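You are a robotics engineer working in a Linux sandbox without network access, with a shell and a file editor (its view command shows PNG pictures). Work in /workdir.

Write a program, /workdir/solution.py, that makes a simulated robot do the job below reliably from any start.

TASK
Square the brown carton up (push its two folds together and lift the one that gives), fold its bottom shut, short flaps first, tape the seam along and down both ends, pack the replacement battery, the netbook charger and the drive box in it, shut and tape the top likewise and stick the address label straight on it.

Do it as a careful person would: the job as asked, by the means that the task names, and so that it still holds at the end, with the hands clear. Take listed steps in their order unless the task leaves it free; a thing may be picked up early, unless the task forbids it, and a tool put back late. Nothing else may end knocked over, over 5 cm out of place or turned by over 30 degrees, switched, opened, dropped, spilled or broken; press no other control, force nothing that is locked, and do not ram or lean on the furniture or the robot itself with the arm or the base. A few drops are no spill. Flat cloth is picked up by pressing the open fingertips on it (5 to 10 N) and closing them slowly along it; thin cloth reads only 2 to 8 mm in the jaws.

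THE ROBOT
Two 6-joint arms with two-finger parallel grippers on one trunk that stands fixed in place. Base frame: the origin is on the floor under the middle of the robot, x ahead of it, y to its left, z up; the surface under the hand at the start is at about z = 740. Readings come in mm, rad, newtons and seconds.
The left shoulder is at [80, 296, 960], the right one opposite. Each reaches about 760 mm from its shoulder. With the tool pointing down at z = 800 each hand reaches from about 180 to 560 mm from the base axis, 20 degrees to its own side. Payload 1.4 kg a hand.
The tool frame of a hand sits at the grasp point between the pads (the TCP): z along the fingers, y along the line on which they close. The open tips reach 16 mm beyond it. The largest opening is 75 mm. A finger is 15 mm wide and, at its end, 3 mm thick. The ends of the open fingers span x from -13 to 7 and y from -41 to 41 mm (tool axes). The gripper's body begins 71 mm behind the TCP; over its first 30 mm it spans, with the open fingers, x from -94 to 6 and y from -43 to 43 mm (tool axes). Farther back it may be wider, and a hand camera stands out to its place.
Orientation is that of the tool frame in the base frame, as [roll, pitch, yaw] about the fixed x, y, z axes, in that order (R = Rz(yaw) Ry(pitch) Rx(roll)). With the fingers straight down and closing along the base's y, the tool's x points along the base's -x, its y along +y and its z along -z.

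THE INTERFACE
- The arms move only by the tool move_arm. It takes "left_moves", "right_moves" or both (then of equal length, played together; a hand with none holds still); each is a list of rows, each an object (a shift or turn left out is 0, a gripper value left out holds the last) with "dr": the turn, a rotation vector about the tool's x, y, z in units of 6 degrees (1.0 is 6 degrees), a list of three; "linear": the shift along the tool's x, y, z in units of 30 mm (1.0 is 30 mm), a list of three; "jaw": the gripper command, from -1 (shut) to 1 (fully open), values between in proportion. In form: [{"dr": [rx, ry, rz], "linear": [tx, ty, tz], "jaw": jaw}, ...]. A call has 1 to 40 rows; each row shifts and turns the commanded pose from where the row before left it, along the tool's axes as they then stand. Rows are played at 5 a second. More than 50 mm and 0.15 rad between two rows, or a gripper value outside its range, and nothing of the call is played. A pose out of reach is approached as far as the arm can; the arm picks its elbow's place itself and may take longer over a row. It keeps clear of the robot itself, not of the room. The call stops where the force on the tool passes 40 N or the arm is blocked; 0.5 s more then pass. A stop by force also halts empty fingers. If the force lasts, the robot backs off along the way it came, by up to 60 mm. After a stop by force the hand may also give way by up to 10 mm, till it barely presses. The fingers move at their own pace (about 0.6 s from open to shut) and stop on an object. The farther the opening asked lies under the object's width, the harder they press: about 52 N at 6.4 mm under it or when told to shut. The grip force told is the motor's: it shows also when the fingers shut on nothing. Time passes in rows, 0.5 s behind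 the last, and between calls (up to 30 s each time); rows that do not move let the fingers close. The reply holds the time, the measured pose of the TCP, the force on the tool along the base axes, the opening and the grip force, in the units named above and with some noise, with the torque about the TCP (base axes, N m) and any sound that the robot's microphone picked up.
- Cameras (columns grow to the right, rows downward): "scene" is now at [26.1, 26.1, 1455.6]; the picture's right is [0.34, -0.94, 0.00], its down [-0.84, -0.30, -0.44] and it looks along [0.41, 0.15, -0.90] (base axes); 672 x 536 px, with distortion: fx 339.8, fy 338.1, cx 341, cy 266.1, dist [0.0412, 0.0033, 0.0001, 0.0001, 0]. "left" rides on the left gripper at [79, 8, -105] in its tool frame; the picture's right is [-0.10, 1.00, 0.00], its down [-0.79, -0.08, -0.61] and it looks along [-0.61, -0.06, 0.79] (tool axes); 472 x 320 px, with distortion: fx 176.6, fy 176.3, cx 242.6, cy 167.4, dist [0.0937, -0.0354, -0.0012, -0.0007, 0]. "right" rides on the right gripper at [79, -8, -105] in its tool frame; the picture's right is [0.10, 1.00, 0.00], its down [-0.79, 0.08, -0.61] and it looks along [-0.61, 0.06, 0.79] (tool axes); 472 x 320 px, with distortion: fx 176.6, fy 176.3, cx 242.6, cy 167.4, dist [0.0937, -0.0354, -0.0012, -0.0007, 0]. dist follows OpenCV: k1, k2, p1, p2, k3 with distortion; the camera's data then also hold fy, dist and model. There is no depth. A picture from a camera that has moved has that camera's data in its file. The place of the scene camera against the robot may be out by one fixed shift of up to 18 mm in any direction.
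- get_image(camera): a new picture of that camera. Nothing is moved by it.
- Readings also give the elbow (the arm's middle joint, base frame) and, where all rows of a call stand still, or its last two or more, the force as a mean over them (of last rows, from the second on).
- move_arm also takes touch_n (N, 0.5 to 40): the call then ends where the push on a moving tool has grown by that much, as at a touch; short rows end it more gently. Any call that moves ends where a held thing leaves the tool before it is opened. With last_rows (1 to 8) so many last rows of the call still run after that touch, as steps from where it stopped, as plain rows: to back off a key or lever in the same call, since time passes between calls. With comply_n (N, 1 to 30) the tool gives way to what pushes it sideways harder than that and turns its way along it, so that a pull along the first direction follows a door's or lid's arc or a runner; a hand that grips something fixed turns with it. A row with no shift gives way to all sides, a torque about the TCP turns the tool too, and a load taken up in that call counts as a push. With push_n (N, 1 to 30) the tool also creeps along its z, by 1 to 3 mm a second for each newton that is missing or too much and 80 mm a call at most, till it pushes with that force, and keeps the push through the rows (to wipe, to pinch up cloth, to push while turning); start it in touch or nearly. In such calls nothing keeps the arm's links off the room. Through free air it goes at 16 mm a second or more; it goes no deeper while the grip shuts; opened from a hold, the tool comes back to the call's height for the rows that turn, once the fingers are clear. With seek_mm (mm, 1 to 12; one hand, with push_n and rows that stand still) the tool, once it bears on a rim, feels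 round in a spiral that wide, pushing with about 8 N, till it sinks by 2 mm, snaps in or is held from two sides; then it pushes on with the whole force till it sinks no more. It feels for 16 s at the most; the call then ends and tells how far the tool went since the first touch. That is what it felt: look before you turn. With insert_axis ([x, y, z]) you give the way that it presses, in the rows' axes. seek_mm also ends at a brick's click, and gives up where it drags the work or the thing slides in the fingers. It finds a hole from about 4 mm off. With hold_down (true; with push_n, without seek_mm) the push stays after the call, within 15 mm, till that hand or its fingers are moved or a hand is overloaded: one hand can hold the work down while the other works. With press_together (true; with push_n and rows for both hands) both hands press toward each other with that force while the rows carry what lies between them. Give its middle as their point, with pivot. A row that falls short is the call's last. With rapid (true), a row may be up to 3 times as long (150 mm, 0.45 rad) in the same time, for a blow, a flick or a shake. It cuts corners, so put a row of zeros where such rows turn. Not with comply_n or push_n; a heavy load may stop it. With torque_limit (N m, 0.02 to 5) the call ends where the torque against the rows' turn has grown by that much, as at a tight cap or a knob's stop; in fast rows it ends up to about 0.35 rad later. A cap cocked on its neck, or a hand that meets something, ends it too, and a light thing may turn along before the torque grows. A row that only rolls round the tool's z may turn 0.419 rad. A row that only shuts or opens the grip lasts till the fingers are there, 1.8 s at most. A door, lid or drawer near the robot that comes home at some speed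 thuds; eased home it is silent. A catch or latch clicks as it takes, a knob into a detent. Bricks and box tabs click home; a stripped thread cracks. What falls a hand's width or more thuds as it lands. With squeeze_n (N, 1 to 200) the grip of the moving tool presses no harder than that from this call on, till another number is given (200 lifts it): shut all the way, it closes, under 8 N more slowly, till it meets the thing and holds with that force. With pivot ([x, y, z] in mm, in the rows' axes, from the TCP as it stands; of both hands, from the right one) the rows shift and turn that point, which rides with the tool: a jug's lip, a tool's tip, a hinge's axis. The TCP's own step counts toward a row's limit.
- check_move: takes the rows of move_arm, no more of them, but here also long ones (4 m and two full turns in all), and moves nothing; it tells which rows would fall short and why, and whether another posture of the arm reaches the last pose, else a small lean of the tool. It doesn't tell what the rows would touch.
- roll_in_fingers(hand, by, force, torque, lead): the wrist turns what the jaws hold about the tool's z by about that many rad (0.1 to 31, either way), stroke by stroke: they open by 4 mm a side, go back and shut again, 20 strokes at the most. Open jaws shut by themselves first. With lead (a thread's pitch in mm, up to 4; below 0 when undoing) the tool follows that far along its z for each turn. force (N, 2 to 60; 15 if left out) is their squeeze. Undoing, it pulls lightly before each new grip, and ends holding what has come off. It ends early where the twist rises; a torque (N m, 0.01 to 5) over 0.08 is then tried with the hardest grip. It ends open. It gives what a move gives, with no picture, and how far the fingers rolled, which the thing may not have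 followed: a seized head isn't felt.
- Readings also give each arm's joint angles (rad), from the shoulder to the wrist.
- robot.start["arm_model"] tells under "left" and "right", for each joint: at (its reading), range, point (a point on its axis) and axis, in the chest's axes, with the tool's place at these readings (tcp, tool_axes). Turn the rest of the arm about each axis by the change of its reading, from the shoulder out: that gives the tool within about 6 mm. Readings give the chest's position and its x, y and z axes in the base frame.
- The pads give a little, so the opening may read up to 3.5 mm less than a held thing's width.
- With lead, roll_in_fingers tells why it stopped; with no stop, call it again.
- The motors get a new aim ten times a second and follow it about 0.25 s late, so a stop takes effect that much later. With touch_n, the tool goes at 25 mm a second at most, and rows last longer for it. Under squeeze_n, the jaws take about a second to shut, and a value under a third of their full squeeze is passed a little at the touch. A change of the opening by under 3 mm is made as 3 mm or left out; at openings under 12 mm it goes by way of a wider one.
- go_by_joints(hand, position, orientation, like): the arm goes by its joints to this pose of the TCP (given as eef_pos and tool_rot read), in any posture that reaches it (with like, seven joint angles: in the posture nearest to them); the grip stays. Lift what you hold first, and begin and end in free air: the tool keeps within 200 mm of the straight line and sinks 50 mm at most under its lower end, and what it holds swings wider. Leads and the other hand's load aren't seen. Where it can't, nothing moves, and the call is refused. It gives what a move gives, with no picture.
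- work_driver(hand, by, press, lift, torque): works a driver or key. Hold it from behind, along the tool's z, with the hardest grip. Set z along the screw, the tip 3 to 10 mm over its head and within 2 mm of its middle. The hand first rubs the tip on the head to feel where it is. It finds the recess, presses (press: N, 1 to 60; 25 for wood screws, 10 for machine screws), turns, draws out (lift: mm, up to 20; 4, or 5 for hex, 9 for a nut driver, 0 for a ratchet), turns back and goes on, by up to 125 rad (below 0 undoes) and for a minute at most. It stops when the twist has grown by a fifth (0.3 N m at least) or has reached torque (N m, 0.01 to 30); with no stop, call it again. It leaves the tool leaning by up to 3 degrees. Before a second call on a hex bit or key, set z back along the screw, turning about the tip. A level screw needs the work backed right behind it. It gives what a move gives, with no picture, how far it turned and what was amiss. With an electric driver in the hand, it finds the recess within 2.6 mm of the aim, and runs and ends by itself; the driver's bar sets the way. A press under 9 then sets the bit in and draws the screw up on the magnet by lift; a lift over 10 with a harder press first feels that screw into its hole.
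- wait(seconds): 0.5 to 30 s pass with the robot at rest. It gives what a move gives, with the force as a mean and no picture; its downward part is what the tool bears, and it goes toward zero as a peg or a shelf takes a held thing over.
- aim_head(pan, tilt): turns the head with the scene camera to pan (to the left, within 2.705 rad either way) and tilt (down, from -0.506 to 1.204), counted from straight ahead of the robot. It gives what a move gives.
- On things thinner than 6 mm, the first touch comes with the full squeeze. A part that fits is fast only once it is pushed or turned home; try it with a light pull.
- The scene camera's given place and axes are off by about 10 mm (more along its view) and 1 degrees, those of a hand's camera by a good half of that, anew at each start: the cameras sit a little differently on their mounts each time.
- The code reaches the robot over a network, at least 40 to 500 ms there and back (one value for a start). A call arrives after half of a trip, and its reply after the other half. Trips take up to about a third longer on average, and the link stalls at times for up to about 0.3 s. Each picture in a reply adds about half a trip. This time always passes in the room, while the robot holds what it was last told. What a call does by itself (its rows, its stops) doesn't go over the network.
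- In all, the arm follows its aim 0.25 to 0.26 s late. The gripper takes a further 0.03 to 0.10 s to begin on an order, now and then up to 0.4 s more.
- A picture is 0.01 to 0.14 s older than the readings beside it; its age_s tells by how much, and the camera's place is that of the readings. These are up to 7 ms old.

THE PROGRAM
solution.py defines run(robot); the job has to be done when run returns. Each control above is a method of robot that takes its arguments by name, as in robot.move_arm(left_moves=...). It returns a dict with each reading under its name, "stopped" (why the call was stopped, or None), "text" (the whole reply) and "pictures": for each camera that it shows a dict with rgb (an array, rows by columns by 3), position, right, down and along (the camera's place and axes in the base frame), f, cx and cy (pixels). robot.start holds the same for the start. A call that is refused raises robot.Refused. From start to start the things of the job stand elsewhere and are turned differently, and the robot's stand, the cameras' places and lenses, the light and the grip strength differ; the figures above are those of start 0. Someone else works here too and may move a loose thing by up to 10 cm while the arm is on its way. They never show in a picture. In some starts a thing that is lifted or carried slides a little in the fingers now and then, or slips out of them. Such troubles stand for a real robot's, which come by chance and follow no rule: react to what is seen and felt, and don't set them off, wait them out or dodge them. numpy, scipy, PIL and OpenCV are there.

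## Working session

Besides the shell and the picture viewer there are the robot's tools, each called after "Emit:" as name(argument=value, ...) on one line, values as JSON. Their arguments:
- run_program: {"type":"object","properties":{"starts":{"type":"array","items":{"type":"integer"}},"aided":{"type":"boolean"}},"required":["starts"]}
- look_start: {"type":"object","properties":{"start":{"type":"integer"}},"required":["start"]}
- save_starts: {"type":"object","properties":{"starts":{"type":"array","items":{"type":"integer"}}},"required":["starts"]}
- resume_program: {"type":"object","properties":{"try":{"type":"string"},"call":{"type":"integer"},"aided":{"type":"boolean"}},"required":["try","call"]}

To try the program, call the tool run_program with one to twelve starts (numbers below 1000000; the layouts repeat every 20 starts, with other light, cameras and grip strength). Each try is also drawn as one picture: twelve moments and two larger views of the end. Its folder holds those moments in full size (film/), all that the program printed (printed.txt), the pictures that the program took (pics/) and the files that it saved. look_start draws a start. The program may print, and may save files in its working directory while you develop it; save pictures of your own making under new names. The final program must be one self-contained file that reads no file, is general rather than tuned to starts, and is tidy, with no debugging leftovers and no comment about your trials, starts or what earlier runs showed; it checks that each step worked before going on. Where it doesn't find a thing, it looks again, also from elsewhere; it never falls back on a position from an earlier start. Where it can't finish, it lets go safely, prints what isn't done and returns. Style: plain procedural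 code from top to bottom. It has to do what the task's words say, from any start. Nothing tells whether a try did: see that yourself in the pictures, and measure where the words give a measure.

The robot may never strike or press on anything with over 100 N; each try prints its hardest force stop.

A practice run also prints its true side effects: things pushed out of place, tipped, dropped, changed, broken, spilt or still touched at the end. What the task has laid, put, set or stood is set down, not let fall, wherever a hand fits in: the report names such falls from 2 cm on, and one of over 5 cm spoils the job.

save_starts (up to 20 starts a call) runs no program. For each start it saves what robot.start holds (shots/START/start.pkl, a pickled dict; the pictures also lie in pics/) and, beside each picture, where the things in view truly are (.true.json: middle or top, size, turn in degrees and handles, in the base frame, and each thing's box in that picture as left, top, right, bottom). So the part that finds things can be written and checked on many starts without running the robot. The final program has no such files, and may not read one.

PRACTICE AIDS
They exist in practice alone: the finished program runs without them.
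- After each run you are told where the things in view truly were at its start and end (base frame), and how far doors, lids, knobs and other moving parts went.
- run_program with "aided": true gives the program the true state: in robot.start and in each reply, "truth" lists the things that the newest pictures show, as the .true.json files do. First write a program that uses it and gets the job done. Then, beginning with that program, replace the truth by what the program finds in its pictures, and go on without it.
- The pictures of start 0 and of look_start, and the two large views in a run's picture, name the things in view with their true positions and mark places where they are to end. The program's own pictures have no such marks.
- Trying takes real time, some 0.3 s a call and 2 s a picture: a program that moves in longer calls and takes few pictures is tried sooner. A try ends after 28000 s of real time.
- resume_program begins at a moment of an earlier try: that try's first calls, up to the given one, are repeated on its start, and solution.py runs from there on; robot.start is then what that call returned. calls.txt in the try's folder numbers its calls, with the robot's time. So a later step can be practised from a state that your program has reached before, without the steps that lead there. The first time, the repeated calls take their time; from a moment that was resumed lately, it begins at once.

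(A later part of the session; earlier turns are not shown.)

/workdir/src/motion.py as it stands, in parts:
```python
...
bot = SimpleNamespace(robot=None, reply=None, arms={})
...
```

```bash
cd /workdir && cat src/room.py src/debug.py mk.sh last.sh exp/sq.py exp/gun.py
```

```text
# ---------------------------------------------------------------- keeping clear of things

TABLE = 740.0
HAND = np.array([(-12, 22, -86, 26), (-12, -22, -86, 26), (-72, 22, -86, 26), (-72, -22, -86, 26), (-44, 0, -125, 36),
                 (20, 0, -128, 10), (48, 0, -124, 10), (86, 0, -114, 21)], float)     # balls: tool x, y, z, radius
FINGER = np.array([(-3, 2, 10, 6), (-5, 3, -3, 8), (-10, 5, -20, 12), (-16, 8, -38, 16), (-10, 14, -58, 17),
                   (-40, 10, -60, 15)], float)
CHEST = (vec(0, 0, 700), np.eye(3), vec(160, 425, 200))
NECK = (vec(0, 0, 1200), np.eye(3), vec(45, 45, 300))
room = {}       # name: list of boxes, each (middle, axes, half sizes)


def carried(p, R, balls):
    return np.c_[p + balls[:, :3] @ R.T, balls[:, 3]]


def body(arm, q, jaw=None):
    """Balls that cover the fingers (the first twelve), the hand, the arm and what the hand holds."""
    p, R, pts, axes = forward(arm.side, q + arm.cal[:6])
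    finger = FINGER + vec(0, (arm.jaw if jaw is None else jaw) / 2, 0, 0)
    hand = carried(p, R, np.vstack([finger, finger * vec(1, -1, 1, 1), HAND]))
    along = turn(axes[2], np.degrees(np.arctan2(60, 245))) @ unit(pts[3] - pts[2])
    motor = pts[4] + 50 * axes[4] * (1 if arm.side == "left" else -1)
    links = [(*pts[4], 40), (*motor, 36), (*pts[2], 55)]
    links += [(*(pts[3] - along * d), 42) for d in range(0, 251, 50)]
    links += [(*(pts[2] + (pts[1] - pts[2]) * u), 45) for u in (0.25, 0.5)]
    balls = np.vstack([hand, links] + ([carried(p, R, arm.holds)] if len(arm.holds) else []))
    balls[:, :3] += arm.cal[6:9]
    return balls


def box_gap(balls, box):
    d = np.abs((balls[:, :3] - box[0]) @ box[1]) - box[2]
    return np.linalg.norm(np.maximum(d, 0), axis=1) + np.minimum(d.max(1), 0) - balls[:, 3]


def ball_gap(a, b):
    return (np.linalg.norm(a[:, None, :3] - b[None, :, :3], axis=2) - a[:, None, 3] - b[None, :, 3]).min(1)


def other(arm):
    return bot.arms["right" if arm.side == "left" else "left"]


def gaps(balls, partner=None, skip=()):
    """Each ball's distance from the table, the things on it, the trunk and the other arm."""
    gap = np.minimum(box_gap(balls, CHEST), box_gap(balls, NECK))
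    if "table" not in skip:
        gap = np.minimum(gap, balls[:, 2] - balls[:, 3] - TABLE)
    for name, boxes in room.items():
        if name not in skip:
            for box in boxes:
                gap = np.minimum(gap, box_gap(balls, box))
    if partner is not None:
        gap = np.minimum(gap, ball_gap(balls, partner) - 25)
    return gap


def ease_of(arm, pose, touching=(), partner=None, jaw=None):
    """How comfortable a pose is: the least of its clearance in mm and its joints' room in degrees.

    The fingers and what they hold may be at the things named in touching."""
    q, margin = joints_for(arm, *pose)
    if margin < 0:
        return np.degrees(margin) - 50
    balls = body(arm, q, jaw)
    partner = body(other(arm), other(arm).q) if partner is None else partner
    gap = gaps(balls, partner)
    if touching:
        near = np.r_[0:12, len(balls) - len(arm.holds):len(balls)]
        gap[near] = gaps(balls[near], partner, touching)
    return min(gap.min(), np.degrees(margin) * 1.5)


def joint_steps(vias, step):
    """Joint angles along straight legs from via to via, about step rad apart."""
    qs = []
    for a, b in zip(vias, vias[1:]):
        size = np.abs((b - a) * vec(1.5, 1.5, 1.2, 1, 1, 0.7)).max()
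        qs += [a + (b - a) * u for u in eased(int(np.ceil(size / step)) + 1)]
    return qs


def route(arm, goal, want=30.0):
    """Joint angles along a way to the goal angles that keeps clear, or None."""
    start = joints_for(arm, *arm.goal)[0]
    partner = body(other(arm), other(arm).q)
    ends = [gaps(body(arm, q), partner) for q in (start, goal)]

    def lack(a, b):
        worst = 0.0
        for q in joint_steps([a, b], 0.09):
            allowed = [np.minimum(gap - 3 + 25 * np.abs(q - end).max(), want) for gap, end in zip(ends, (start, goal))]
            worst = max(worst, (np.minimum(*allowed) - gaps(body(arm, q), partner)).max())
            if worst > best[0]:
                break
        return worst

    best = (1e9, None)
    chance = np.random.default_rng(0)
    up = vec(0, -0.3, -0.1, 0.1, 0, 0)
    for trial in range(300):
        if trial == 0:
            vias = []
        elif trial < 8:
            vias = [(start + goal) / 2 + up * trial / 2] if trial % 2 else [start + up * trial / 3, goal + up * trial / 3]
        else:
            spread = min(0.15 + trial / 300, 0.7)
            vias = [start + (goal - start) * u + up * chance.uniform(0, 2) + chance.normal(0, spread, 6)
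                    for u in ((0.5,), (0.15, 0.85))[trial % 2]]
        vias = [start] + [np.clip(q, np.maximum(JOINT_LO + 0.1, vec(-9, -9, 0.45, -9, -9, -9)), JOINT_HI - 0.1)
                          for q in vias] + [goal]
        worst = 0.0
        for a, b in zip(vias, vias[1:]):
            if worst < best[0]:
                worst = max(worst, lack(a, b))
        if worst < best[0]:
            best = (worst, vias)
        if best[0] <= trial / 12 or (trial > 200 and best[0] < want - 8):
            break
    return joint_steps(best[1], 0.085) if best[0] < want - 8 else None


def travel(arm, pose, **options):
    """Take a hand through free air to a pose."""
    goal, margin = joints_for(arm, *pose)
    qs = route(arm, goal) if margin > 0 else None
    if qs is None:
        raise Trouble("the %s arm finds no free way" % arm.side)
    stopped = follow((arm, [true_pose(arm.side, q + flex(arm, q), arm.cal) for q in qs], np.zeros(3)), **options)
    if stopped:
        raise Trouble("the %s arm was stopped on its way: %s" % (arm.side, stopped))


def park(arm):
    q = vec(-0.95, 0.0, 1.25, 1.2, np.pi / 2, 0)
    travel(arm, true_pose(arm.side, q, arm.cal))

import pickle
np.set_printoptions(precision=1,suppress=True,linewidth=170)
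DBG=SimpleNamespace(T={},n=0,seen=set())
_call=call
def call(name,**args):
    r=_call(name,**args); DBG.n+=1
    for t in r.get('truth') or []: DBG.T[t['name']]=t
    for k in r:
        if k not in DBG.seen and k not in bot.robot.start and 'allow a turn' not in k and 'mean' not in k and k not in('taken','stops so far') and 'stopped in' not in k: print(f'  [{DBG.n}] {k}: {str(r[k])[:230]}')
    if r.get('stopped'): print(f'  [{DBG.n}] STOP',r['stopped'][:200])
    return r
def snap(cam,tag):
    r=call('get_image',camera=cam); p=r['pictures'][cam]
    cv2.imwrite(tag+'.png',p['rgb'][:,:,::-1])
    pickle.dump(dict(p=p,truth=r.get('truth'),arms={h:dict(vars(a)) for h,a in bot.arms.items()}),open(tag+'.pkl','wb'))
    return p
def show(arm,tag=''):
    p,R=pose_of(arm)
    print(f'#{DBG.n} {tag} {arm.side[0]} p',p,'err',p-arm.goal[0],np.degrees(rotvec(R@arm.goal[1].T)),'F',arm.force,'w',arm.width,'bias',np.degrees(arm.bias))
def carton(tag=''):
    T=DBG.T; c=T['brown carton']
    print(f'#{DBG.n} {tag} carton',c['centre'],c['yaw'],c['tilt'],' '.join('%s:%d'%(''.join(w[0] for w in n.split()[2:]),t['now']) for n,t in sorted(T.items()) if 'now' in t))
DOWN=tool_axes(-Z,-X)
CAL={3:{'left':np.r_[np.radians([0.3,-0.8,0.8,-2.0,0.7,0.3]),-5,3,4,4,2,-1,np.radians([-.1,.2,-.3])],'right':np.r_[np.radians([0.7,-0.3,0.2,0.5,2.0,0.2]),2,0,-4,1,8,9,np.radians([.8,-.6,.2])]}}
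def begin(robot,s=3):
    L,R=connect(robot)
    for t in robot.start.get('truth') or []: DBG.T[t['name']]=t
    for a in (L,R):
        a.cal=CAL[s][a.side]; a.goal=pose_of(a)
    return L,R
def cam_pose(h,cam,target,rollrange=range(-180,180,10),lift=0.25,floor=820):
    sg=1 if h=='left' else -1
    al=unit(vec(-0.61,-0.06*sg,0.79)); dn=unit(vec(-0.79,-0.08*sg,-0.61))
    C=tool_axes(al-lift*dn,dn); best=None
    for a in rollrange:
        d=unit(target-cam)
        W=turn(d,a)@tool_axes(d,Z+0.01*X); R=W@C.T; p=cam-R@vec(79,8*sg,-105)
        m=inverse(h,p,R)[1]
        low=min((p+R@vec(*v))[2] for v in ((0,41,16),(0,-41,16),(-94,43,-71),(-94,-43,-71),(100,0,-105),(-44,80,-100),(-44,-80,-100)))
        sc=min(m,0.3)+min(low-floor,0)/100-abs(a)*1e-4
        if best is None or sc>best[0]: best=(sc,p,R,m,low,a)
    return best
def brief(arm,tag=''):
    p,R=pose_of(arm)
    print(f'   {tag} {arm.side[0]} p',p,'err',p-arm.goal[0],np.degrees(rotvec(R@arm.goal[1].T)),'F',arm.force)
import os,copy
def checkpoint(name,**extra):
    pickle.dump(dict(arms={h:dict(vars(a)) for h,a in bot.arms.items()},T=DBG.T,n=DBG.n,extra=extra,room=room),open(f'ck_{name}.pkl','wb'))
    print(f'== checkpoint {name} call {DBG.n}')
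def restore(robot,path):
    L,R=connect(robot); d=pickle.load(open('/workdir/runs/'+path+'.pkl','rb'))
    for a in (L,R): vars(a).update(d["arms"][a.side])
    room.update(d.get("room",{}))
    DBG.T=d['T']; DBG.n=d['n']; take_readings(robot.start)
    return L,R,d['extra']
def frame():
    c=DBG.T['brown carton']; a=np.radians(c['yaw'])
    u=vec(np.cos(a),np.sin(a),0)   # from left fold to right fold
    return np.array(c['centre'])*vec(1,1,0),u,np.cross(Z,u)
def ang(): return DBG.T['brown carton left wall']['now']
def tip(p,R,at=(-3,0,16)): return (p-R@vec(*at),R)
def look(arm,cam,target,tag,**k):
    sc,p,R,m,low,a=cam_pose(arm.side,np.array(cam,float),np.array(target,float),**k)
    if m<0.03 or sc<-0.1: print('bad view',tag,round(m,2),round(low)); return
    follow((arm,swing(arm,arm.goal,(p,R)))); call('wait',seconds=0.6); snap(arm.side,tag)
def gunframe():
    g=DBG.T['red tape gun']; return np.array(g['centre']),turn(Z,g['yaw'])
def truth_room():
    for n,t in DBG.T.items():
        if 'size' in t and 'centre' in t and 'brown' not in n:
            room[n]=[(np.array(t['centre']),turn(Z,t['yaw']),np.array(t['size'])/2)]
    room.setdefault('carton leaflet',[(vec(809,120,873),turn(Z,-90),vec(210,97,133))])
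def view_pose(arm,cam,target,lift=0.3):
    sg=1 if arm.side=='left' else -1
    al=unit(vec(-0.61,-0.06*sg,0.79)); dn=unit(vec(-0.79,-0.08*sg,-0.61)); C=tool_axes(al-lift*dn,dn); d=unit(target-cam); best=None
    for a in range(-180,180,15):
        R=turn(d,a)@tool_axes(d,Z+0.01*X)@C.T; pose=(cam-R@vec(79,8*sg,-105),R); e=ease_of(arm,pose)
        if best is None or e>best[0]: best=(e,pose)
    return best
def look(arm,cam,target,tag,**k):
    e,pose=view_pose(arm,np.array(cam,float),np.array(target,float),**k)
    if e<8: print('bad view',tag,round(e)); return
    travel(arm,pose); call('wait',seconds=0.6); snap(arm.side,tag)
#!/bin/bash
cat src/kin.py src/motion.py src/room.py src/debug.py "$@" > solution.py
#!/bin/bash
ls -d runs/* | tail -1
def tz(a): return (pose_of(a)[0]+pose_of(a)[1]@vec(-3,0,16))[2]
def square(L,R,top=150):
    L.cal[8]-=4; R.cal[8]+=2.5
    follow((L,line(L.goal,(vec(300,400,950),DOWN))),(R,line(R.goal,(vec(330,-330,950),DOWN))))
    call('aim_head',pan=0,tilt=1.0); call('get_image',camera='scene')
    L.jaw=R.jaw=0
    def both(pl,pr,step=8,fl=0*Z,fr=0*Z,hold=0,**k):
        return follow((L,line(L.goal,(pl,RL),step)+[(pl,RL)]*hold,fl),(R,line(R.goal,(pr,RR),step)+[(pr,RR)]*hold,fr),**k)
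    c,u,w=frame(); D=tool_axes(-Z,-w)
    RL=turn(w,-30)@D; RR=turn(w,25)@D
    pl=tip(c-u*113+Z*741,RL)[0]; pr=tip(c+u*253+Z*741,RR)[0]
    both(pl+Z*25-u*4,pr+Z*25+u*4,20); settle(L,R)
    both(pl-Z*9-u*4,pr-Z*9+u*4,5,learn=False,rest=2)
    zl,zr=tz(L),tz(R)
    pl=pl+Z*(zl-741+1.5); pr=pr+Z*(zr-741+8)
    both(pl-u*5+Z*3,pr+u*5+Z*3,3,learn=False); 
    both(pl-u*4,pr+u*4,3,learn=False); settle(R,L,within=1.0)
    both(pl,pr,3,u*6,-u*6,3,learn=False); print('heights',zl,zr,tz(L)-zl,tz(R)-zr)
    both(pl,pr,3,u*20,-u*20,3,learn=False)
    both(pl,pr+Z*10,3,u*20,-u*20,3,learn=False); carton('lift')
    if ang()<4: raise Trouble('flat')
    A=c+u*110+Z*743; F=c-u*110+Z*743
    def arc(th):
        h=A+140*(u*np.cos(np.radians(th))+Z*np.sin(np.radians(th)))
        Rr=turn(w,np.interp(th,[0,20,90],[25,25,-38]))@D
        return tip(h,Rr,(-3,np.interp(th,[20,90],[3,6])*np.sign(-u@Rr[:,1]),np.interp(th,[20,90],[16,10]))), unit(F-h)
    last=7
    for th,f in ((15,14),(25,8),(45,6),(70,5),(90,5),(97,4)):
        path=[arc(t)[0] for t in np.arange(last+2.5,th+.1,2.5)]; last=th
        d=arc(th)[1]
        if th>80: d=unit(d-Z*(1 if th==90 else 4))
        follow((L,[L.goal]*len(path),u*f*(-d@u)),(R,path,d*f),learn=False); carton('th%d'%th); brief(R)
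    checkpoint('a')
    go(L,L.goal[0]-u*25+Z*40,push=0*Z,learn=False); go(L,vec(330,330,950),DOWN); carton('left away'); 
    for th in (110,125,140,top):
        path=[arc(t)[0] for t in np.arange(last+2.5,th+.1,2.5)]; last=th
        follow((R,path,-Z*3),learn=False); carton('th%d'%th); brief(R)
    snap('scene','s1'); snap('right','r1')
    checkpoint('b')
    path=[arc(t)[0] for t in np.arange(top-3,95,-2.5)]
    follow((R,path,-Z*1),learn=False); carton('back')
    go(R,R.goal[0]+u*30+Z*30,push=0*Z); carton('off')
    go(R,R.goal[0]+u*80+Z*20); carton('off')
    call('wait',seconds=10); snap('scene','s2'); carton('10s')
    checkpoint('c')
ROLLER=vec(142,-50,0); GCOM=vec(20,0,0)
def grip(beta,camside,gx=-55):
    z=vec(np.sin(np.radians(beta)),0,-np.cos(np.radians(beta)))
    return vec(gx,-17.5,0),tool_axes(z,camside*X)
def hand_for(o,G,gr): return o+G@gr[0],G@gr[1]
def gun_from(arm,gr):
    p,R=pose_of(arm); G=R@gr[1].T; return p-G@gr[0],G
def roller_pose(r,s,eps):
    e=np.radians(eps); gx=-(np.cos(e)*s+np.sin(e)*Z); gz=np.cross(Z,s); G=np.column_stack([gx,np.cross(gz,gx),gz])
    return r-G@ROLLER,G
def take(R,gr):
    g,G=gunframe(); p,T=hand_for(g,G,gr); R.jaw=50
    follow((R,swing(R,R.goal,(p-T[:,2]*70,T)))); settle(R); go(R,p,step=10); settle(R); set_jaw(R,0)
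    R.load=(4.5,gr[1].T@(GCOM-gr[0]))
def put(R,gr,o,G):
    p,T=hand_for(o,G,gr)
    go(R,R.goal[0]+Z*25,step=8); go(R,p+Z*25,T); settle(R); go(R,p,step=6); R.load=None; go(R,p,learn=False); set_jaw(R,50); go(R,p-T[:,2]*80)
def regrasp(R):
    g,G=gunframe(); g1=grip(0,-1,-60); take(R,g1)
    G2=turn(Z,50); put(R,g1,g+G@vec(35,9,0)-G2@vec(35,9,0),G2)
    call('get_image',camera='right'); print(DBG.T['red tape gun'])
    gr=grip(30,1); g,G=gunframe(); p,T=hand_for(g,G,gr)
    follow((R,swing(R,R.goal,(p-T[:,2]*70+Z*30,T))))
    take(R,gr); brief(R); print(R.width,DBG.T['red tape gun'])
    go(R,R.goal[0]+Z*150,step=12)
    return gr
GUN_BALLS=np.array([(x,-17.5,0,18) for x in range(-140,-20,22)]+[(35+28*np.cos(a),9+28*np.sin(a),0,36) for a in np.arange(6)*np.pi/3]+[(105,-20,z,18) for z in(-15,15)]+[(142,-50,z,13) for z in(-17,0,17)],float)
def hold_gun(R,gr):
    R.holds=np.c_[(GUN_BALLS[:,:3]-gr[0])@gr[1],GUN_BALLS[:,3]]; room.pop('red tape gun',None)
```

View /workdir/start0/pics/000_scene.png

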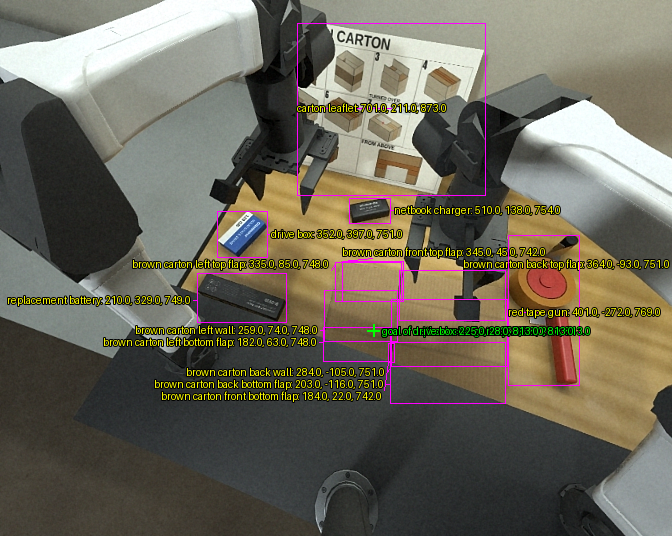

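```bash
cd /workdir && cat src/edge0.py cal2.py rect.py lay.py off.py scan3.py; ls runs tmp; cat shots/3/pics/*scene.true.json | head -80
```

```text
class Cam:
    def __init__(s, pic):
        s.p = np.array(pic["position"], float)
        s.R = Rot.from_matrix(np.column_stack([pic["right"], pic["down"], pic["along"]])).as_matrix()
        s.f = vec(pic["f"], pic["fy"]); s.c = vec(pic["cx"], pic["cy"]); s.dist = np.array(pic["dist"])
        s.rgb = pic["rgb"]
        im = cv2.GaussianBlur(s.rgb.astype(np.float32), (0, 0), 0.7) + 8
        s.feat = np.dstack([im.mean(2), np.log(im[..., 1] / im[..., 2]), np.log(im[..., 0] / im[..., 1])]).astype(np.float32)

def proj(cam, pose, P):
    d = (P - pose[0]) @ pose[1]
    z = np.maximum(d[:, 2], 1e-3)
    x, y = d[:, 0] / z, d[:, 1] / z
    k1, k2, p1, p2, k3 = cam.dist
    r2 = np.minimum(x * x + y * y, 3.0)
    g = 1 + r2 * (k1 + r2 * (k2 + r2 * k3))
    return cam.c + cam.f * np.column_stack([x * g + 2 * p1 * x * y + p2 * (r2 + 2 * x * x), y * g + p1 * (r2 + 2 * y * y) + 2 * p2 * x * y])

def rays(cam, pose, uv):
    K=np.array([[cam.f[0],0,cam.c[0]],[0,cam.f[1],cam.c[1]],[0,0,1]])
    xy=cv2.undistortPointsIter(np.array(uv,float).reshape(-1,1,2),K,cam.dist,None,None,(3,30,1e-6)).reshape(-1,2)
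    d=np.c_[xy,np.ones(len(xy))]@pose[1].T
    return d/np.linalg.norm(d,axis=1)[:,None]

def seg(a, b, out, kind, step=6, trim=3):
    L = np.linalg.norm(b - a); n = max(2, int(L / step))
    t = (b - a) / L
    u = np.linspace(trim, L - trim, n)[:, None]
    return np.hstack([a + u * t, np.tile(np.r_[t, out, kind], (n, 1))])

def box_outline(c, R, size, eye, kind, rnd=0.0):
    s = np.array(size) / 2 - rnd; e = R.T @ (eye - c); S = []
    for ax in range(3):
        i, j = [k for k in range(3) if k != ax]
        for a in (-1, 1):
            for b in (-1, 1):
                if (a * e[i] > s[i]) == (b * e[j] > s[j]): continue
                v = np.zeros(3); v[i] = a * s[i]; v[j] = b * s[j]; d = np.zeros(3); d[ax] = s[ax]
                n = unit(np.cross(d, e - v)); n *= np.sign(n @ v)
                S.append(seg(c + R @ (v - d + n * rnd), c + R @ (v + d + n * rnd), R @ n, kind))
    return np.vstack(S)

def hidden(eye, P, boxes, slack=2.5):
    h = np.zeros(len(P), bool)
    for c, R, size in boxes:
        o = R.T @ (eye - c); d = (P - eye) @ R; L = np.linalg.norm(d, axis=1); d = d / L[:, None]
        d = np.where(abs(d) < 1e-9, 1e-9, d); s = np.array(size) / 2
        t1, t2 = (-s - o) / d, (s - o) / d
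        a, b = np.minimum(t1, t2).max(1), np.maximum(t1, t2).min(1)
        h |= (a < b) & (b > 0) & (a < L - slack)
    return h

def responses(cam, uv, nrm, kind, r):
    s = np.arange(-r - 1, r + 2, dtype=np.float32)
    tan = np.column_stack([-nrm[:, 1], nrm[:, 0]]); prof = 0
    for o in (-2, 0, 2):
        g = (uv + o * tan)[:, None, :] + s[None, :, None] * nrm[:, None, :]
        prof = prof + cv2.remap(cam.feat, g[..., 0].astype(np.float32), g[..., 1].astype(np.float32), cv2.INTER_LINEAR, borderMode=cv2.BORDER_REPLICATE) / 3
    d = prof[:, 2:] - prof[:, :-2]
    from scipy.ndimage import maximum_filter1d
    d[..., 0] /= maximum_filter1d(prof[..., 0], 9, axis=1)[:, 1:-1]
    W = KINDS[kind.astype(int)]
    signed = (d * W[:, None, :3]).sum(2)
    anyw = np.sqrt(d[..., 0] ** 2 + 4 * d[..., 1] ** 2 + 4 * d[..., 2] ** 2)
    return signed + W[:, 3:4] * anyw

KINDS = np.array([[1, 0.3, 0, 0], [-1, 0, 0, 0], [0.3, 4, -2, 0.3], [0, 0, 0, 1], [0, 0, -1, 0], [0, 1.5, 0, 0]], float)
DARK, BRIGHT, CARD, ANY, RED, BLUE = range(6)

def measure(cam, pose, S, r, mask=None):
    uv = proj(cam, pose, S[:, :3]); t = proj(cam, pose, S[:, :3] + S[:, 3:6] * 0.5) - uv
    n = np.column_stack([t[:, 1], -t[:, 0]]); ln = np.linalg.norm(n, axis=1); n /= ln[:, None] + 1e-9
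    n *= np.sign(((proj(cam, pose, S[:, :3] + S[:, 6:9] * 0.5) - uv) * n).sum(1) + 1e-9)[:, None]
    H, W = cam.rgb.shape[:2]
    d=(S[:, :3] - pose[0]) @ pose[1]
    ok = (uv[:, 0] > 4) & (uv[:, 0] < W - 5) & (uv[:, 1] > 4) & (uv[:, 1] < H - 5) & (d[:,2] > 0.5*np.linalg.norm(d,axis=1))
    if mask is not None:
        i = np.clip(uv.round().astype(int), 0, [W - 1, H - 1]); ok &= mask[i[:, 1], i[:, 0]] == 0
    if not ok.any(): return np.zeros(0,int),np.zeros((0,2)),np.zeros((0,2)),np.zeros(0)
    idx = np.nonzero(ok)[0]; uv, n, ln = uv[idx], n[idx], ln[idx]
    E = responses(cam, uv, n, S[idx, 9], r)
    s = np.arange(-r, r + 1)
    k = np.clip((E * np.exp(-0.5 * (s / (0.8 * r)) ** 2)).argmax(1), 1, 2 * r - 1); a = np.arange(len(k))
    for _ in range(2): k=np.clip(k+np.argmax(np.column_stack([E[a,k-1],E[a,k],E[a,k+1]]),1)-1,1,2*r-1)
    l, m, rr = E[a, k - 1], E[a, k], E[a, k + 1]
    off = s[k] + np.clip(0.5 * (l - rr) / np.minimum(l - 2 * m + rr, -1e-6), -1, 1)
    w = np.clip((m - 0.04) / 0.15, 0, 1) * (m >= l) * (m >= rr) * np.minimum(1, ln * 2 * 6 / 4)
    return idx, uv + off[:, None] * n, n, w
exec(open('cal1.py').read().split('for s in (14,3)')[0])
def fwd2(h,q,dl):
    s = 1 if h == "left" else -1
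    p, R = vec(60, 300 * s, 960), _rz(-s * q[0])
    for step, a in ((vec(20, 0, 0), q[1]), (vec(0, 0, 264+dl[0]), q[2] - np.pi / 2), (vec(245+dl[1], 0, 60), q[3])):
        p = p + R @ step
        R = R @ _ry(a)
    p = p + R @ vec(74+dl[2], 0, 0)
    R = R @ _rz(s * (q[4] - np.pi / 2))
    R = R @ _rx(-s * q[5])
    return p + R @ vec(166.3, 0, -44), R @ TOOL0
r_=lambda a,b:list(range(a,b))
for s in (14,3):
  O=pickle.load(open(f'tmp/cal_{s}.pkl','rb'))
  for h in SIDES:
    D=[o for o in O if o['h']==h and o['g']>0.62*o['n'] and o['g']>120]
    M=[]
    for o in D:
        p,R,_,_=forward(h,o['q']); M.append(np.r_[R.T@(o['rep'][0]-p),rotvec(R.T@o['rep'][1])]); o['G']=grav(h,o['q'])
    M=np.array(M); m0=M.mean(0)
    print(s,h)
    for name,free in (('-',[]),('baseT',r_(27,30)),('baseR',r_(24,27)),('base',r_(24,30)),('len',r_(30,33)),('baseT+c',r_(27,30)+r_(13,17)),('baseT+c+len',r_(27,33)+r_(13,17))):
        free=r_(0,12)+free
        def res(y,raw=False):
            x=np.zeros(36);x[free]=y; out=[]
            for o in D:
                q=o['q']+x[:6]+x[12:18]*o['G']+x[18:24]*np.tanh(o['G']/0.1)
                p,R=fwd2(h,q,x[30:33]*1000)
                B=Rot.from_rotvec(x[24:27]).as_matrix(); o0=vec(60,300 if h=='left' else -300,920); p=o0+B@(p-o0)+x[27:30]*1000; R=B@R
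                cp=p+R@(m0[:3]+x[6:9]*1000); cR=R@Rot.from_rotvec(x[9:12]).as_matrix()@Rot.from_rotvec(m0[3:]).as_matrix()
                e=np.r_[rotvec(o['true'][1]@cR.T),o['true'][0]-cp]
                if raw: out.append(e)
                else: out+=list(np.linalg.solve(np.linalg.cholesky(o['C']+np.diag([2e-3]*3+[0.5]*3)**2),e))
            return np.array(out) if raw else np.r_[out,y/0.1]
        r=least_squares(res,np.zeros(len(free)),loss='soft_l1'); e=res(r.x,True)
        x=np.zeros(36);x[free]=r.x
        print('  %-12s %.0f'%(name,r.cost),np.degrees(x[:6]).round(1),(x[6:9]*1000).round(0),np.degrees(x[9:12]).round(1),'B',np.degrees(x[24:27]).round(1),(x[27:33]*1000).round(0),np.degrees(x[13:17]).round(2))
import pickle,sys
exec(open('src/kin.py').read()); exec(open('src/motion.py').read())
def load(path):
    d=pickle.load(open(path,'rb')); return d
def handcam(d,side):
    a=SimpleNamespace(**d['arms'][side]); p,R=pose_of(a); pic=d['p']
    p0,R0=forward(side,a.q)[:2]
    C=np.column_stack([pic['right'],pic['down'],pic['along']])
    m=R0.T@(np.array(pic['position'])-p0); M=R0.T@C
    return p+R@(m+a.cal[9:12]), R@Rot.from_rotvec(a.cal[12:15]).as_matrix()@M, pic
def proj(cam,P):
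    p,C,pic=cam; Q=(P-p)@C
    K=np.array([[pic['f'],0,pic['cx']],[0,pic.get('fy',pic['f']),pic['cy']],[0,0,1]])
    x=Q[...,:2]/Q[...,2:3]; r2=(x**2).sum(-1,keepdims=True); k=pic.get('dist',[0]*5)
    f=1+k[0]*r2+k[1]*r2**2+k[4]*r2**3
    xd=x*f+np.stack([2*k[2]*x[...,0]*x[...,1]+k[3]*(r2[...,0]+2*x[...,0]**2),k[2]*(r2[...,0]+2*x[...,1]**2)+2*k[3]*x[...,0]*x[...,1]],-1)
    uv=xd*K[[0,1],[0,1]]+K[:2,2]
    uv[(Q[...,2]<1)|(r2[...,0]>3.3)]=-99
    return uv
def rectify(cam,o,ex,ey,xr,yr,s=3,grid=10):
    xs=np.arange(xr[0],xr[1],1/s); ys=np.arange(yr[1],yr[0],-1/s)
    P=o+xs[None,:,None]*ex+ys[:,None,None]*ey
    uv=proj(cam,P).astype('f4')
    im=cv2.remap(np.ascontiguousarray(cam[2]['rgb'][:,:,::-1]),uv[...,0],uv[...,1],cv2.INTER_CUBIC)
    for x in range(int(np.ceil(xr[0]/grid))*grid,xr[1],grid):
        for y in range(int(np.ceil(yr[0]/grid))*grid,yr[1],grid):
            cv2.circle(im,(int((x-xr[0])*s),int((yr[1]-y)*s)),1,(0,255,0) if x%50 or y%50 else (255,255,0),-1)
        if x%(2*grid)==0: cv2.putText(im,str(x),(int((x-xr[0])*s)-10,12),0,.38,(255,255,255),1)
    for y in range(int(np.ceil(yr[0]/grid))*grid,yr[1],grid):
        if y%(2*grid)==0: cv2.putText(im,str(y),(0,int((yr[1]-y)*s)+4),0,.38,(255,255,255),1)
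    return im
import json,glob,pickle,numpy as np,cv2
def things(s):
    T={}
    for f in sorted(glob.glob(f'shots/{s}/pics/*.true.json')):
        for t in json.load(open(f))['things']: T[t['name']]=t
    return T
def rect(c,sx,sy,yaw):
    a=np.radians(yaw); u=np.array([np.cos(a),np.sin(a)]); v=np.array([-u[1],u[0]])
    return np.array([c[:2]+i*u*sx/2+j*v*sy/2 for i,j in((1,1),(1,-1),(-1,-1),(-1,1))])
def shapes(s):
    T=things(s); S={}
    for n,t in T.items():
        if 'size' not in t or 'centre' not in t: continue
        c=np.array(t['centre']); a=np.radians(t['yaw']); u=np.array([np.cos(a),np.sin(a),0])
        if n=='brown carton': S[n]=rect(c+u*70,360,233,t['yaw'])
        else: S[n]=rect(c,t['size'][0],t['size'][1],t['yaw'])
    return T,S
if __name__=='__main__':
    k=.22; tiles=[]
    for s in range(20):
        T,S=shapes(s); im=np.full((int(800*k),int(1250*k),3),255,np.uint8)
        px=lambda p:np.int32(np.round(np.c_[(550-p[:,1])*k,(850-p[:,0])*k]))
        for x in range(100,900,100): cv2.polylines(im,[px(np.array([[x,550],[x,-700]]))],0,(230,230,230))
        for y in range(-600,600,100): cv2.polylines(im,[px(np.array([[0,y],[900,y]]))],0,(230,230,230) if y else (170,170,170))
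        for n,p in S.items():
            col={'brown carton':(30,100,160),'red tape gun':(0,0,255),'drive box':(255,0,0),'label feeder':(0,140,0),'address label':(0,200,0)}.get(n,(0,0,0) if n in('replacement battery','netbook charger') else (200,0,200))
            cv2.polylines(im,[px(p)],1,col,1)
        cv2.putText(im,str(s),(2,12),0,.45,(0,0,0)); im[-1]=im[:,-1]=0; tiles.append(im)
    cv2.imwrite('tmp/m.png',np.vstack([np.hstack(tiles[i:i+5]) for i in range(0,20,5)]))
for f in ('kin','motion','room'): exec(open(f'/workdir/src/{f}.py').read())
np.set_printoptions(precision=1,suppress=True,linewidth=170)
bot.arms={s:SimpleNamespace(side=s,bias=np.zeros(6),drive=np.zeros(6),cal=np.zeros(15),load=None,holds=(),push=np.zeros(3),point=TIP,jaw=40.,q=vec(-0.95,0,1.25,1.2,np.pi/2,0)) for s in SIDES}
L,R=bot.arms['left'],bot.arms['right']
exec(open('off.py').read()); exec(open('exp/gun.py').read())
K1=[(-125,-45,85),(-125,12,80),(-30,12,75)]; K2=[(-30,12,75),(40,12,55),(125,12,38),(125,-50,35),(125,-50,58)]
def ev(xc,yc,phi,beta):
    gr=grip(beta,1); hold_gun(R,gr); R.jaw=22
    f=turn(Z,phi)@X; s=np.cross(Z,f); c=vec(xc,yc,0); out=[]
    for top in (905,835):
        B=[];m=99
        for K in (K1,K2):
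            b=[]
            for k in K:
                q,mm=joints_for(R,*hand_for(*roller_pose(c+s*k[0]+Z*(top+k[1]),s,k[2]),gr)); b.append(body(R,q)); m=min(m,np.degrees(mm)*1.5,min(box_gap(b[-1],CHEST).min(),box_gap(b[-1],NECK).min()))
            B.append(np.vstack(b))
        if m<0: return [m]
        def best(cands,b): return max((ease_of(L,p,('table',),b,j),)+t for p,j,t in cands)
        h1=[]
        for t in (20,30,40):
            for cs in (1,-1):
                T=tool_axes(-Z*np.cos(np.radians(t))-s*np.sin(np.radians(t)),s*cs); h1.append(((c+s*45+Z*top-T@TIP,T),50,(t,cs)))
        h2=[]
        for t in (30,45):
          for az in (-60,-30,0,30):
            d=turn(Z,az)@f
            for cs in (1,-1):
                T=tool_axes(-Z*np.cos(np.radians(t))-d*np.sin(np.radians(t)),np.cross(Z,d)*cs); h2.append(((c-s*40+f*55+Z*top-T@TIP,T),0,(t,az,cs)))
        out+=[m,best(h1,B[0])[0],best(h2,B[1])[0]]
    return out
for beta in (15,30):
  for phi in (30,45,60,75):
    print('beta',beta,'phi',phi)
    for xc in (340,390,440): print('   ',xc,' | '.join('%-24s'%' '.join('%3d'%v for v in ev(xc,yc,phi,beta)) for yc in (80,0,-80,-160)))
runs:
002_start6
003_start0
004_start14
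005_start14
006_start14
006_start3
007_start3
008_start3
009_start3
010_start3
011_start3
012_start3
013_start3
014_start3
015_start3
016_start3
017_start3
018_start3
019_start3

tmp:
avg_left.png
avg_right.png
body.py
cal_14.pkl
cal_3.pkl
m.png
m1.png
m2.png
{"time_s": 0.0, "things": [{"name": "brown carton", "centre": [420.0, -30.0, 742.0], "size": [220.0, 91.0, 4.0], "yaw": -90.0, "tilt": 0, "foot_top_z": [740.0, 743.0]}, {"name": "replacement battery", "centre": [490.0, 289.0, 749.0], "size": [188.0, 46.0, 18.0], "yaw": -27.0, "tilt": 0, "foot_top_z": [740.0, 758.0], "box": [210, 257, 268, 306]}, {"name": "brown carton inside", "top": [380.0, -30.0, 813.0], "size": [208.0, 128.0], "yaw": -90.0}, {"name": "netbook charger", "centre": [488.0, 151.0, 754.0], "size": [92.0, 40.0, 28.0], "yaw": -9.0, "tilt": 0, "foot_top_z": [740.0, 768.0], "box": [282, 258, 306, 293]}, {"name": "drive box", "centre": [614.0, 28.0, 751.0], "size": [100.0, 56.0, 22.0], "yaw": 123.0, "tilt": 0, "foot_top_z": [740.0, 762.0], "box": [323, 225, 363, 257]}, {"name": "address label", "centre": [650.0, -190.0, 815.0], "size": [76.0, 114.0, 0.0], "yaw": -90.0, "tilt": 0, "foot_top_z": [814.0, 816.0]}, {"name": "brown carton back bottom flap", "centre": [339.0, -170.0, 751.0], "handles": [[311.0, -206.0, 751.0]], "moves": "turns", "axis": [0.0, -1.0, 0.0], "pivot": [374.0, -170.0, 751.0], "now": 0.0, "shut_open": [90.0, 0.0], "box": [376, 319, 471, 352]}, {"name": "brown carton front bottom flap", "centre": [339.0, -30.0, 742.0], "handles": [[311.0, 6.0, 742.0]], "moves": "turns", "axis": [0.0, 1.0, 0.0], "pivot": [374.0, -30.0, 742.0], "now": 0.0, "shut_open": [90.0, 0.0], "box": [317, 320, 409, 350]}, {"name": "brown carton back wall", "centre": [420.0, -170.0, 751.0], "moves": "turns", "axis": [-1.0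, 0.0, 0.0], "pivot": [420.0, -280.0, 749.0], "now": 178.0, "shut_open": [90.0, 0.0], "box": [374, 286, 467, 324]}, {"name": "brown carton left bottom flap", "centre": [343.0, 10.0, 748.0], "handles": [[315.0, -12.0, 749.0]], "moves": "turns", "axis": [0.0, -1.0, 0.03], "pivot": [378.0, 10.0, 748.0], "now": 0.0, "shut_open": [90.0, 0.0], "box": [317, 315, 375, 345]}, {"name": "brown carton left wall", "centre": [420.0, 10.0, 748.0], "moves": "turns", "axis": [-1.0, 0.0, 0.0], "pivot": [420.0, -60.0, 749.0], "now": 2.0, "shut_open": [90.0, 0.0], "box": [317, 286, 375, 318]}, {"name": "brown carton back top flap", "centre": [501.0, -170.0, 751.0], "handles": [[529.0, -170.0, 751.0]], "moves": "turns", "axis": [0.0, 1.0, 0.0], "pivot": [466.0, -170.0, 751.0], "now": 0.0, "shut_open": [90.0, 0.0], "box": [375, 264, 423, 288]}, {"name": "brown carton front top flap", "centre": [501.0, -30.0, 742.0], "handles": [[529.0, -30.0, 742.0]], "moves": "turns", "axis": [0.0, -1.0, 0.0], "pivot": [466.0, -30.0, 742.0], "now": 0.0, "shut_open": [90.0, 0.0], "box": [334, 264, 376, 287]}, {"name": "brown carton left top flap", "centre": [497.0, 10.0, 748.0], "handles": [[525.0, 10.0, 748.0]], "moves": "turns", "axis": [0.0, 1.0, -0.03], "pivot": [462.0, 10.0, 748.0], "now": 0.0, "shut_open": [90.0, 0.0], "box": [322, 264, 373, 287]}, {"name": "red tape gun", "centre": [464.0, -406.0, 769.0], "size": [307.0, 125.0, 58.0], "yaw": 10.0, "tilt": 0, "foot_top_z": [740.0, 798.0], "handles": [[375.0, -439.0, 769.0]], "box": [479, 245, 559, 350]}, {"name": "label feeder", "centre": [676.0, -190.0, 777.0], "size": [120.0, 118.0, 75.0], "yaw": -90.0, "tilt": 0, "foot_top_z": [740.0, 815.0], "box": [396, 217, 410, 236]}]}
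```

```bash
cd /workdir && ls runs/004_start14 runs/006_start14 runs/017_start3 runs/018_start3 runs/019_start3 | head -120; cat montage.py; cat exp/e17.py
```

```text
runs/004_start14:
calls.txt
film
film.png
gun0.pkl
gun0.png
gun1.pkl
gun1.png
gun2.pkl
gun2.png
gun3.pkl
gun3.png
gun4.pkl
gun4.png
gun5.pkl
gun5.png
lab0.pkl
lab0.png
lab1.pkl
lab1.png
lab2.pkl
lab2.png
lab3.pkl
lab3.png
pics
printed.txt
sc.pkl
sc.png
solution.py

runs/006_start14:
calls.txt
film
film.png
left00.pkl
left00.png
left00_fit.jpg
left01.pkl
left01.png
left01_fit.jpg
left02.pkl
left02.png
left02_fit.jpg
left03.pkl
left03.png
left03_fit.jpg
left04.pkl
left04.png
left04_fit.jpg
left05.pkl
left05.png
left05_fit.jpg
left06.pkl
left06.png
left06_fit.jpg
left07.pkl
left07.png
left07_fit.jpg
left08.pkl
left08.png
left08_fit.jpg
left09.pkl
left09.png
left09_fit.jpg
left10.pkl
left10.png
left10_fit.jpg
left11.pkl
left11.png
left11_fit.jpg
left12.pkl
left12.png
left12_fit.jpg
left13.pkl
left13.png
left13_fit.jpg
left14.pkl
left14.png
left14_fit.jpg
left15.pkl
left15.png
left15_fit.jpg
left16.pkl
left16.png
left16_fit.jpg
left17.pkl
left17.png
left17_fit.jpg
left18.pkl
left18.png
left18_fit.jpg
left19.pkl
left19.png
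left19_fit.jpg
left20.pkl
left20.png
left20_fit.jpg
left21.pkl
left21.png
left21_fit.jpg
log.pkl
pics
printed.txt
right00.pkl
right00.png
right00_fit.jpg
right01.pkl
right01.png
right01_fit.jpg
right02.pkl
right02.png
right02_fit.jpg
right03.pkl
right03.png
right03_fit.jpg
right04.pkl
right04.png
right04_fit.jpg
right05.pkl
right05.png
import sys,cv2,numpy as np
def montage(files,out,cols=3,scale=1.0,labels=None):
    ims=[cv2.imread(f) if isinstance(f,str) else f for f in files]
    ims=[cv2.resize(i,None,fx=scale,fy=scale,interpolation=cv2.INTER_AREA if scale<1 else cv2.INTER_CUBIC) for i in ims]
    h=max(i.shape[0] for i in ims);w=max(i.shape[1] for i in ims)
    rows=(len(ims)+cols-1)//cols
    M=np.zeros((rows*h,cols*w,3),np.uint8)
    for k,i in enumerate(ims):
        r,c=divmod(k,cols); M[r*h:r*h+i.shape[0],c*w:c*w+i.shape[1]]=i
        t=labels[k] if labels else (files[k].split('/')[-1] if isinstance(files[k],str) else str(k))
        cv2.putText(M,t,(c*w+4,r*h+14),0,0.45,(0,255,255),1)
    cv2.imwrite(out,M)
if __name__=='__main__':
    montage(sys.argv[4:],sys.argv[1],int(sys.argv[2]),float(sys.argv[3]))
def run(robot):
    L,R,_=restore(robot,'017_start3/ck_a'); truth_room(); gr=grip(30,1); hold_gun(R,gr); R.point=gr[1].T@(ROLLER-gr[0])
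    s=np.cross(Z,turn(Z,30)@X); r0=vec(480,-200,752.5+12)
    P=lambda r,e: hand_for(*roller_pose(r,s,e),gr)
    go(L,L.goal[0]+Y*150+Z*40)
    def rep(tag):
        o,G=gun_from(R,gr); r=o+G@ROLLER-r0
        print(f'#{DBG.n}',tag,'roller s,n,z',vec(r@s,r@np.cross(Z,s),r[2]),'eps %.0f lean %.1f'%(np.degrees(np.arcsin(-G[2,0])),np.degrees(G[2,2])),'F',vec(R.force@s,R.force@np.cross(Z,s),R.force[2]),'w',R.width,'truth-model',np.array(DBG.T['red tape gun']['centre'])-o,DBG.T['red tape gun']['tilt'],DBG.T['red tape gun']['yaw'])
    look(L,(560,90,860),(460,-150,770),'l0',lift=0.4)
    go(R,*P(r0+Z*10,60),step=10); settle(R); rep('near'); snap('left','l1')
    go(R,*P(r0-Z*5,60),step=5,push=-Z*4,learn=False); rep('touch')
    follow((R,[R.goal]*5,-Z*12),learn=False); rep('press'); snap('left','l2')
    for d in (20,40,60,80,110):
        go(R,*P(r0-Z*5+s*d,60),step=5,learn=False); rep('roll%d'%d)
    snap('left','l3'); snap('scene','s1')
    checkpoint('b')
```

```bash
cd /workdir && python montage.py tmp/m.png 3 1.0 runs/004_start14/gun[0-5].png; ls runs/019_start3; cat runs/019_start3/printed.txt | cut -c1-250
```

```text
calls.txt
ck_b.pkl
film
film.png
l0.pkl
l0.png
l1.pkl
l1.png
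l2.pkl
l2.png
l3.pkl
l3.png
pics
printed.txt
s1.pkl
s1.png
solution.py
#48 near roller s,n,z [-2.3  0.7 10.6] eps 60 lean 0.2 F [ 1.  -5.9 -4. ] w 21.7 truth-model [3.1 5.5 4.1] 92 -57.0
#50 touch roller s,n,z [ 3.9 -2.6 -5.8] eps 61 lean -0.8 F [0.2 0.7 5.7] w 21.7 truth-model [3.6 1.6 4. ] 92 -56.0
#51 press roller s,n,z [ 0.  -4.6 -3.4] eps 60 lean -1.1 F [0.3 2.7 7.4] w 21.7 truth-model [1.  4.6 1.9] 92 -57.0
#53 roll20 roller s,n,z [ 6.9  3.8 -3.7] eps 58 lean 0.3 F [-1.9  2.9  6.4] w 21.7 truth-model [1.7 2.  1.2] 91 -61.0
#54 roll40 roller s,n,z [17.6 10.8 -3.2] eps 57 lean 0.9 F [-3.6  2.4  6.9] w 21.7 truth-model [1.9 1.1 1.6] 90 -63.0
#55 roll60 roller s,n,z [31.2 15.2 -2.6] eps 56 lean 1.4 F [-3.6  2.5  6.8] w 21.7 truth-model [2.2 1.7 1.6] 90 -64.0
#56 roll80 roller s,n,z [46.9 18.3 -2.4] eps 55 lean 1.7 F [-4.2  2.1  7.3] w 21.7 truth-model [2.5 2.  1.8] 90 -64.0
#57 roll110 roller s,n,z [74.8 20.9 -1.4] eps 55 lean 2.1 F [-4.9  3.2  8.1] w 21.7 truth-model [1.7 2.3 1.3] 89 -65.0
== checkpoint b call 59
```

View /workdir/tmp/m.png

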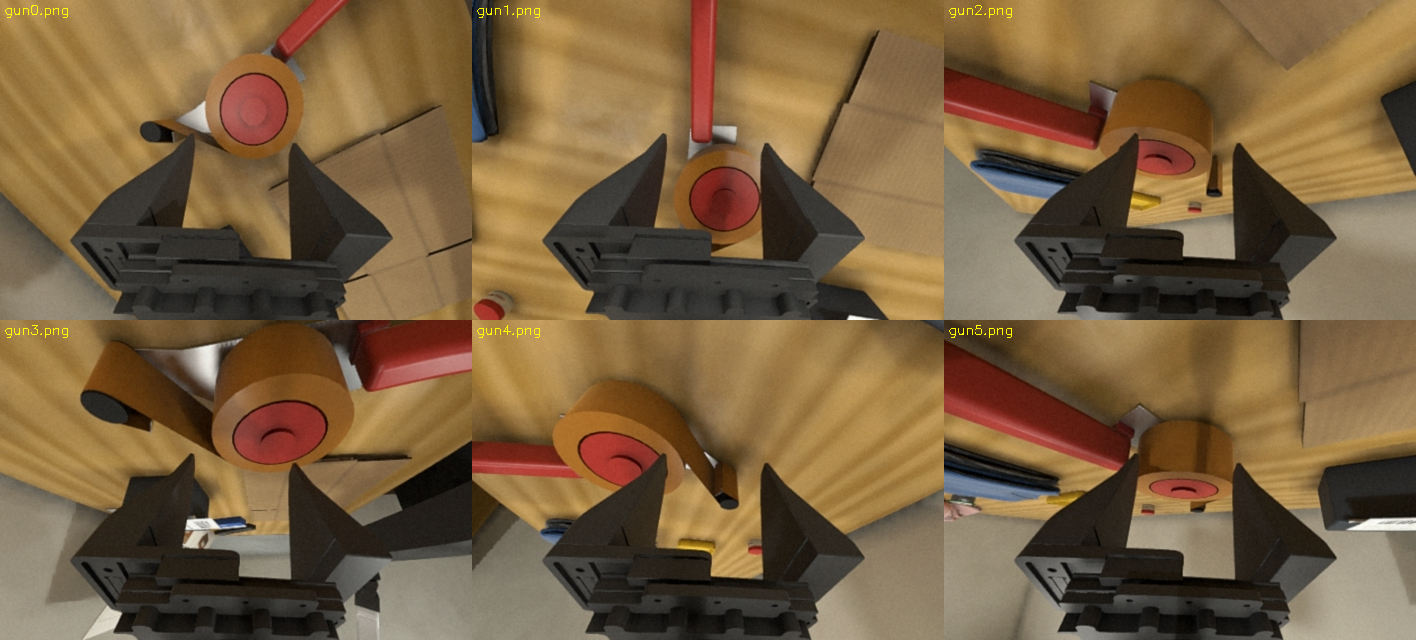

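```bash
cd /workdir && python -c "
import cv2,numpy as np
a=cv2.imread('runs/004_start14/gun3.png')[0:160,60:380]; b=cv2.imread('runs/004_start14/gun0.png')[20:180,110:330]
c=cv2.imread('runs/019_start3/l2.png'); d=cv2.imread('runs/019_start3/l3.png')
r=lambda i,s:cv2.resize(i,None,fx=s,fy=s,interpolation=cv2.INTER_CUBIC)
top=np.hstack([r(a,2.5),r(b,2.5)]); bot=np.hstack([r(c[:220,60:420],1.85),r(d[:220,60:420],1.85)])
W=max(top.shape[1],bot.shape[1]); f=lambda i:np.pad(i,((0,0),(0,W-i.shape[1]),(0,0)))
cv2.imwrite('tmp/m.png',np.vstack([f(top),f(bot)]))"
```

```text
(no output)
```

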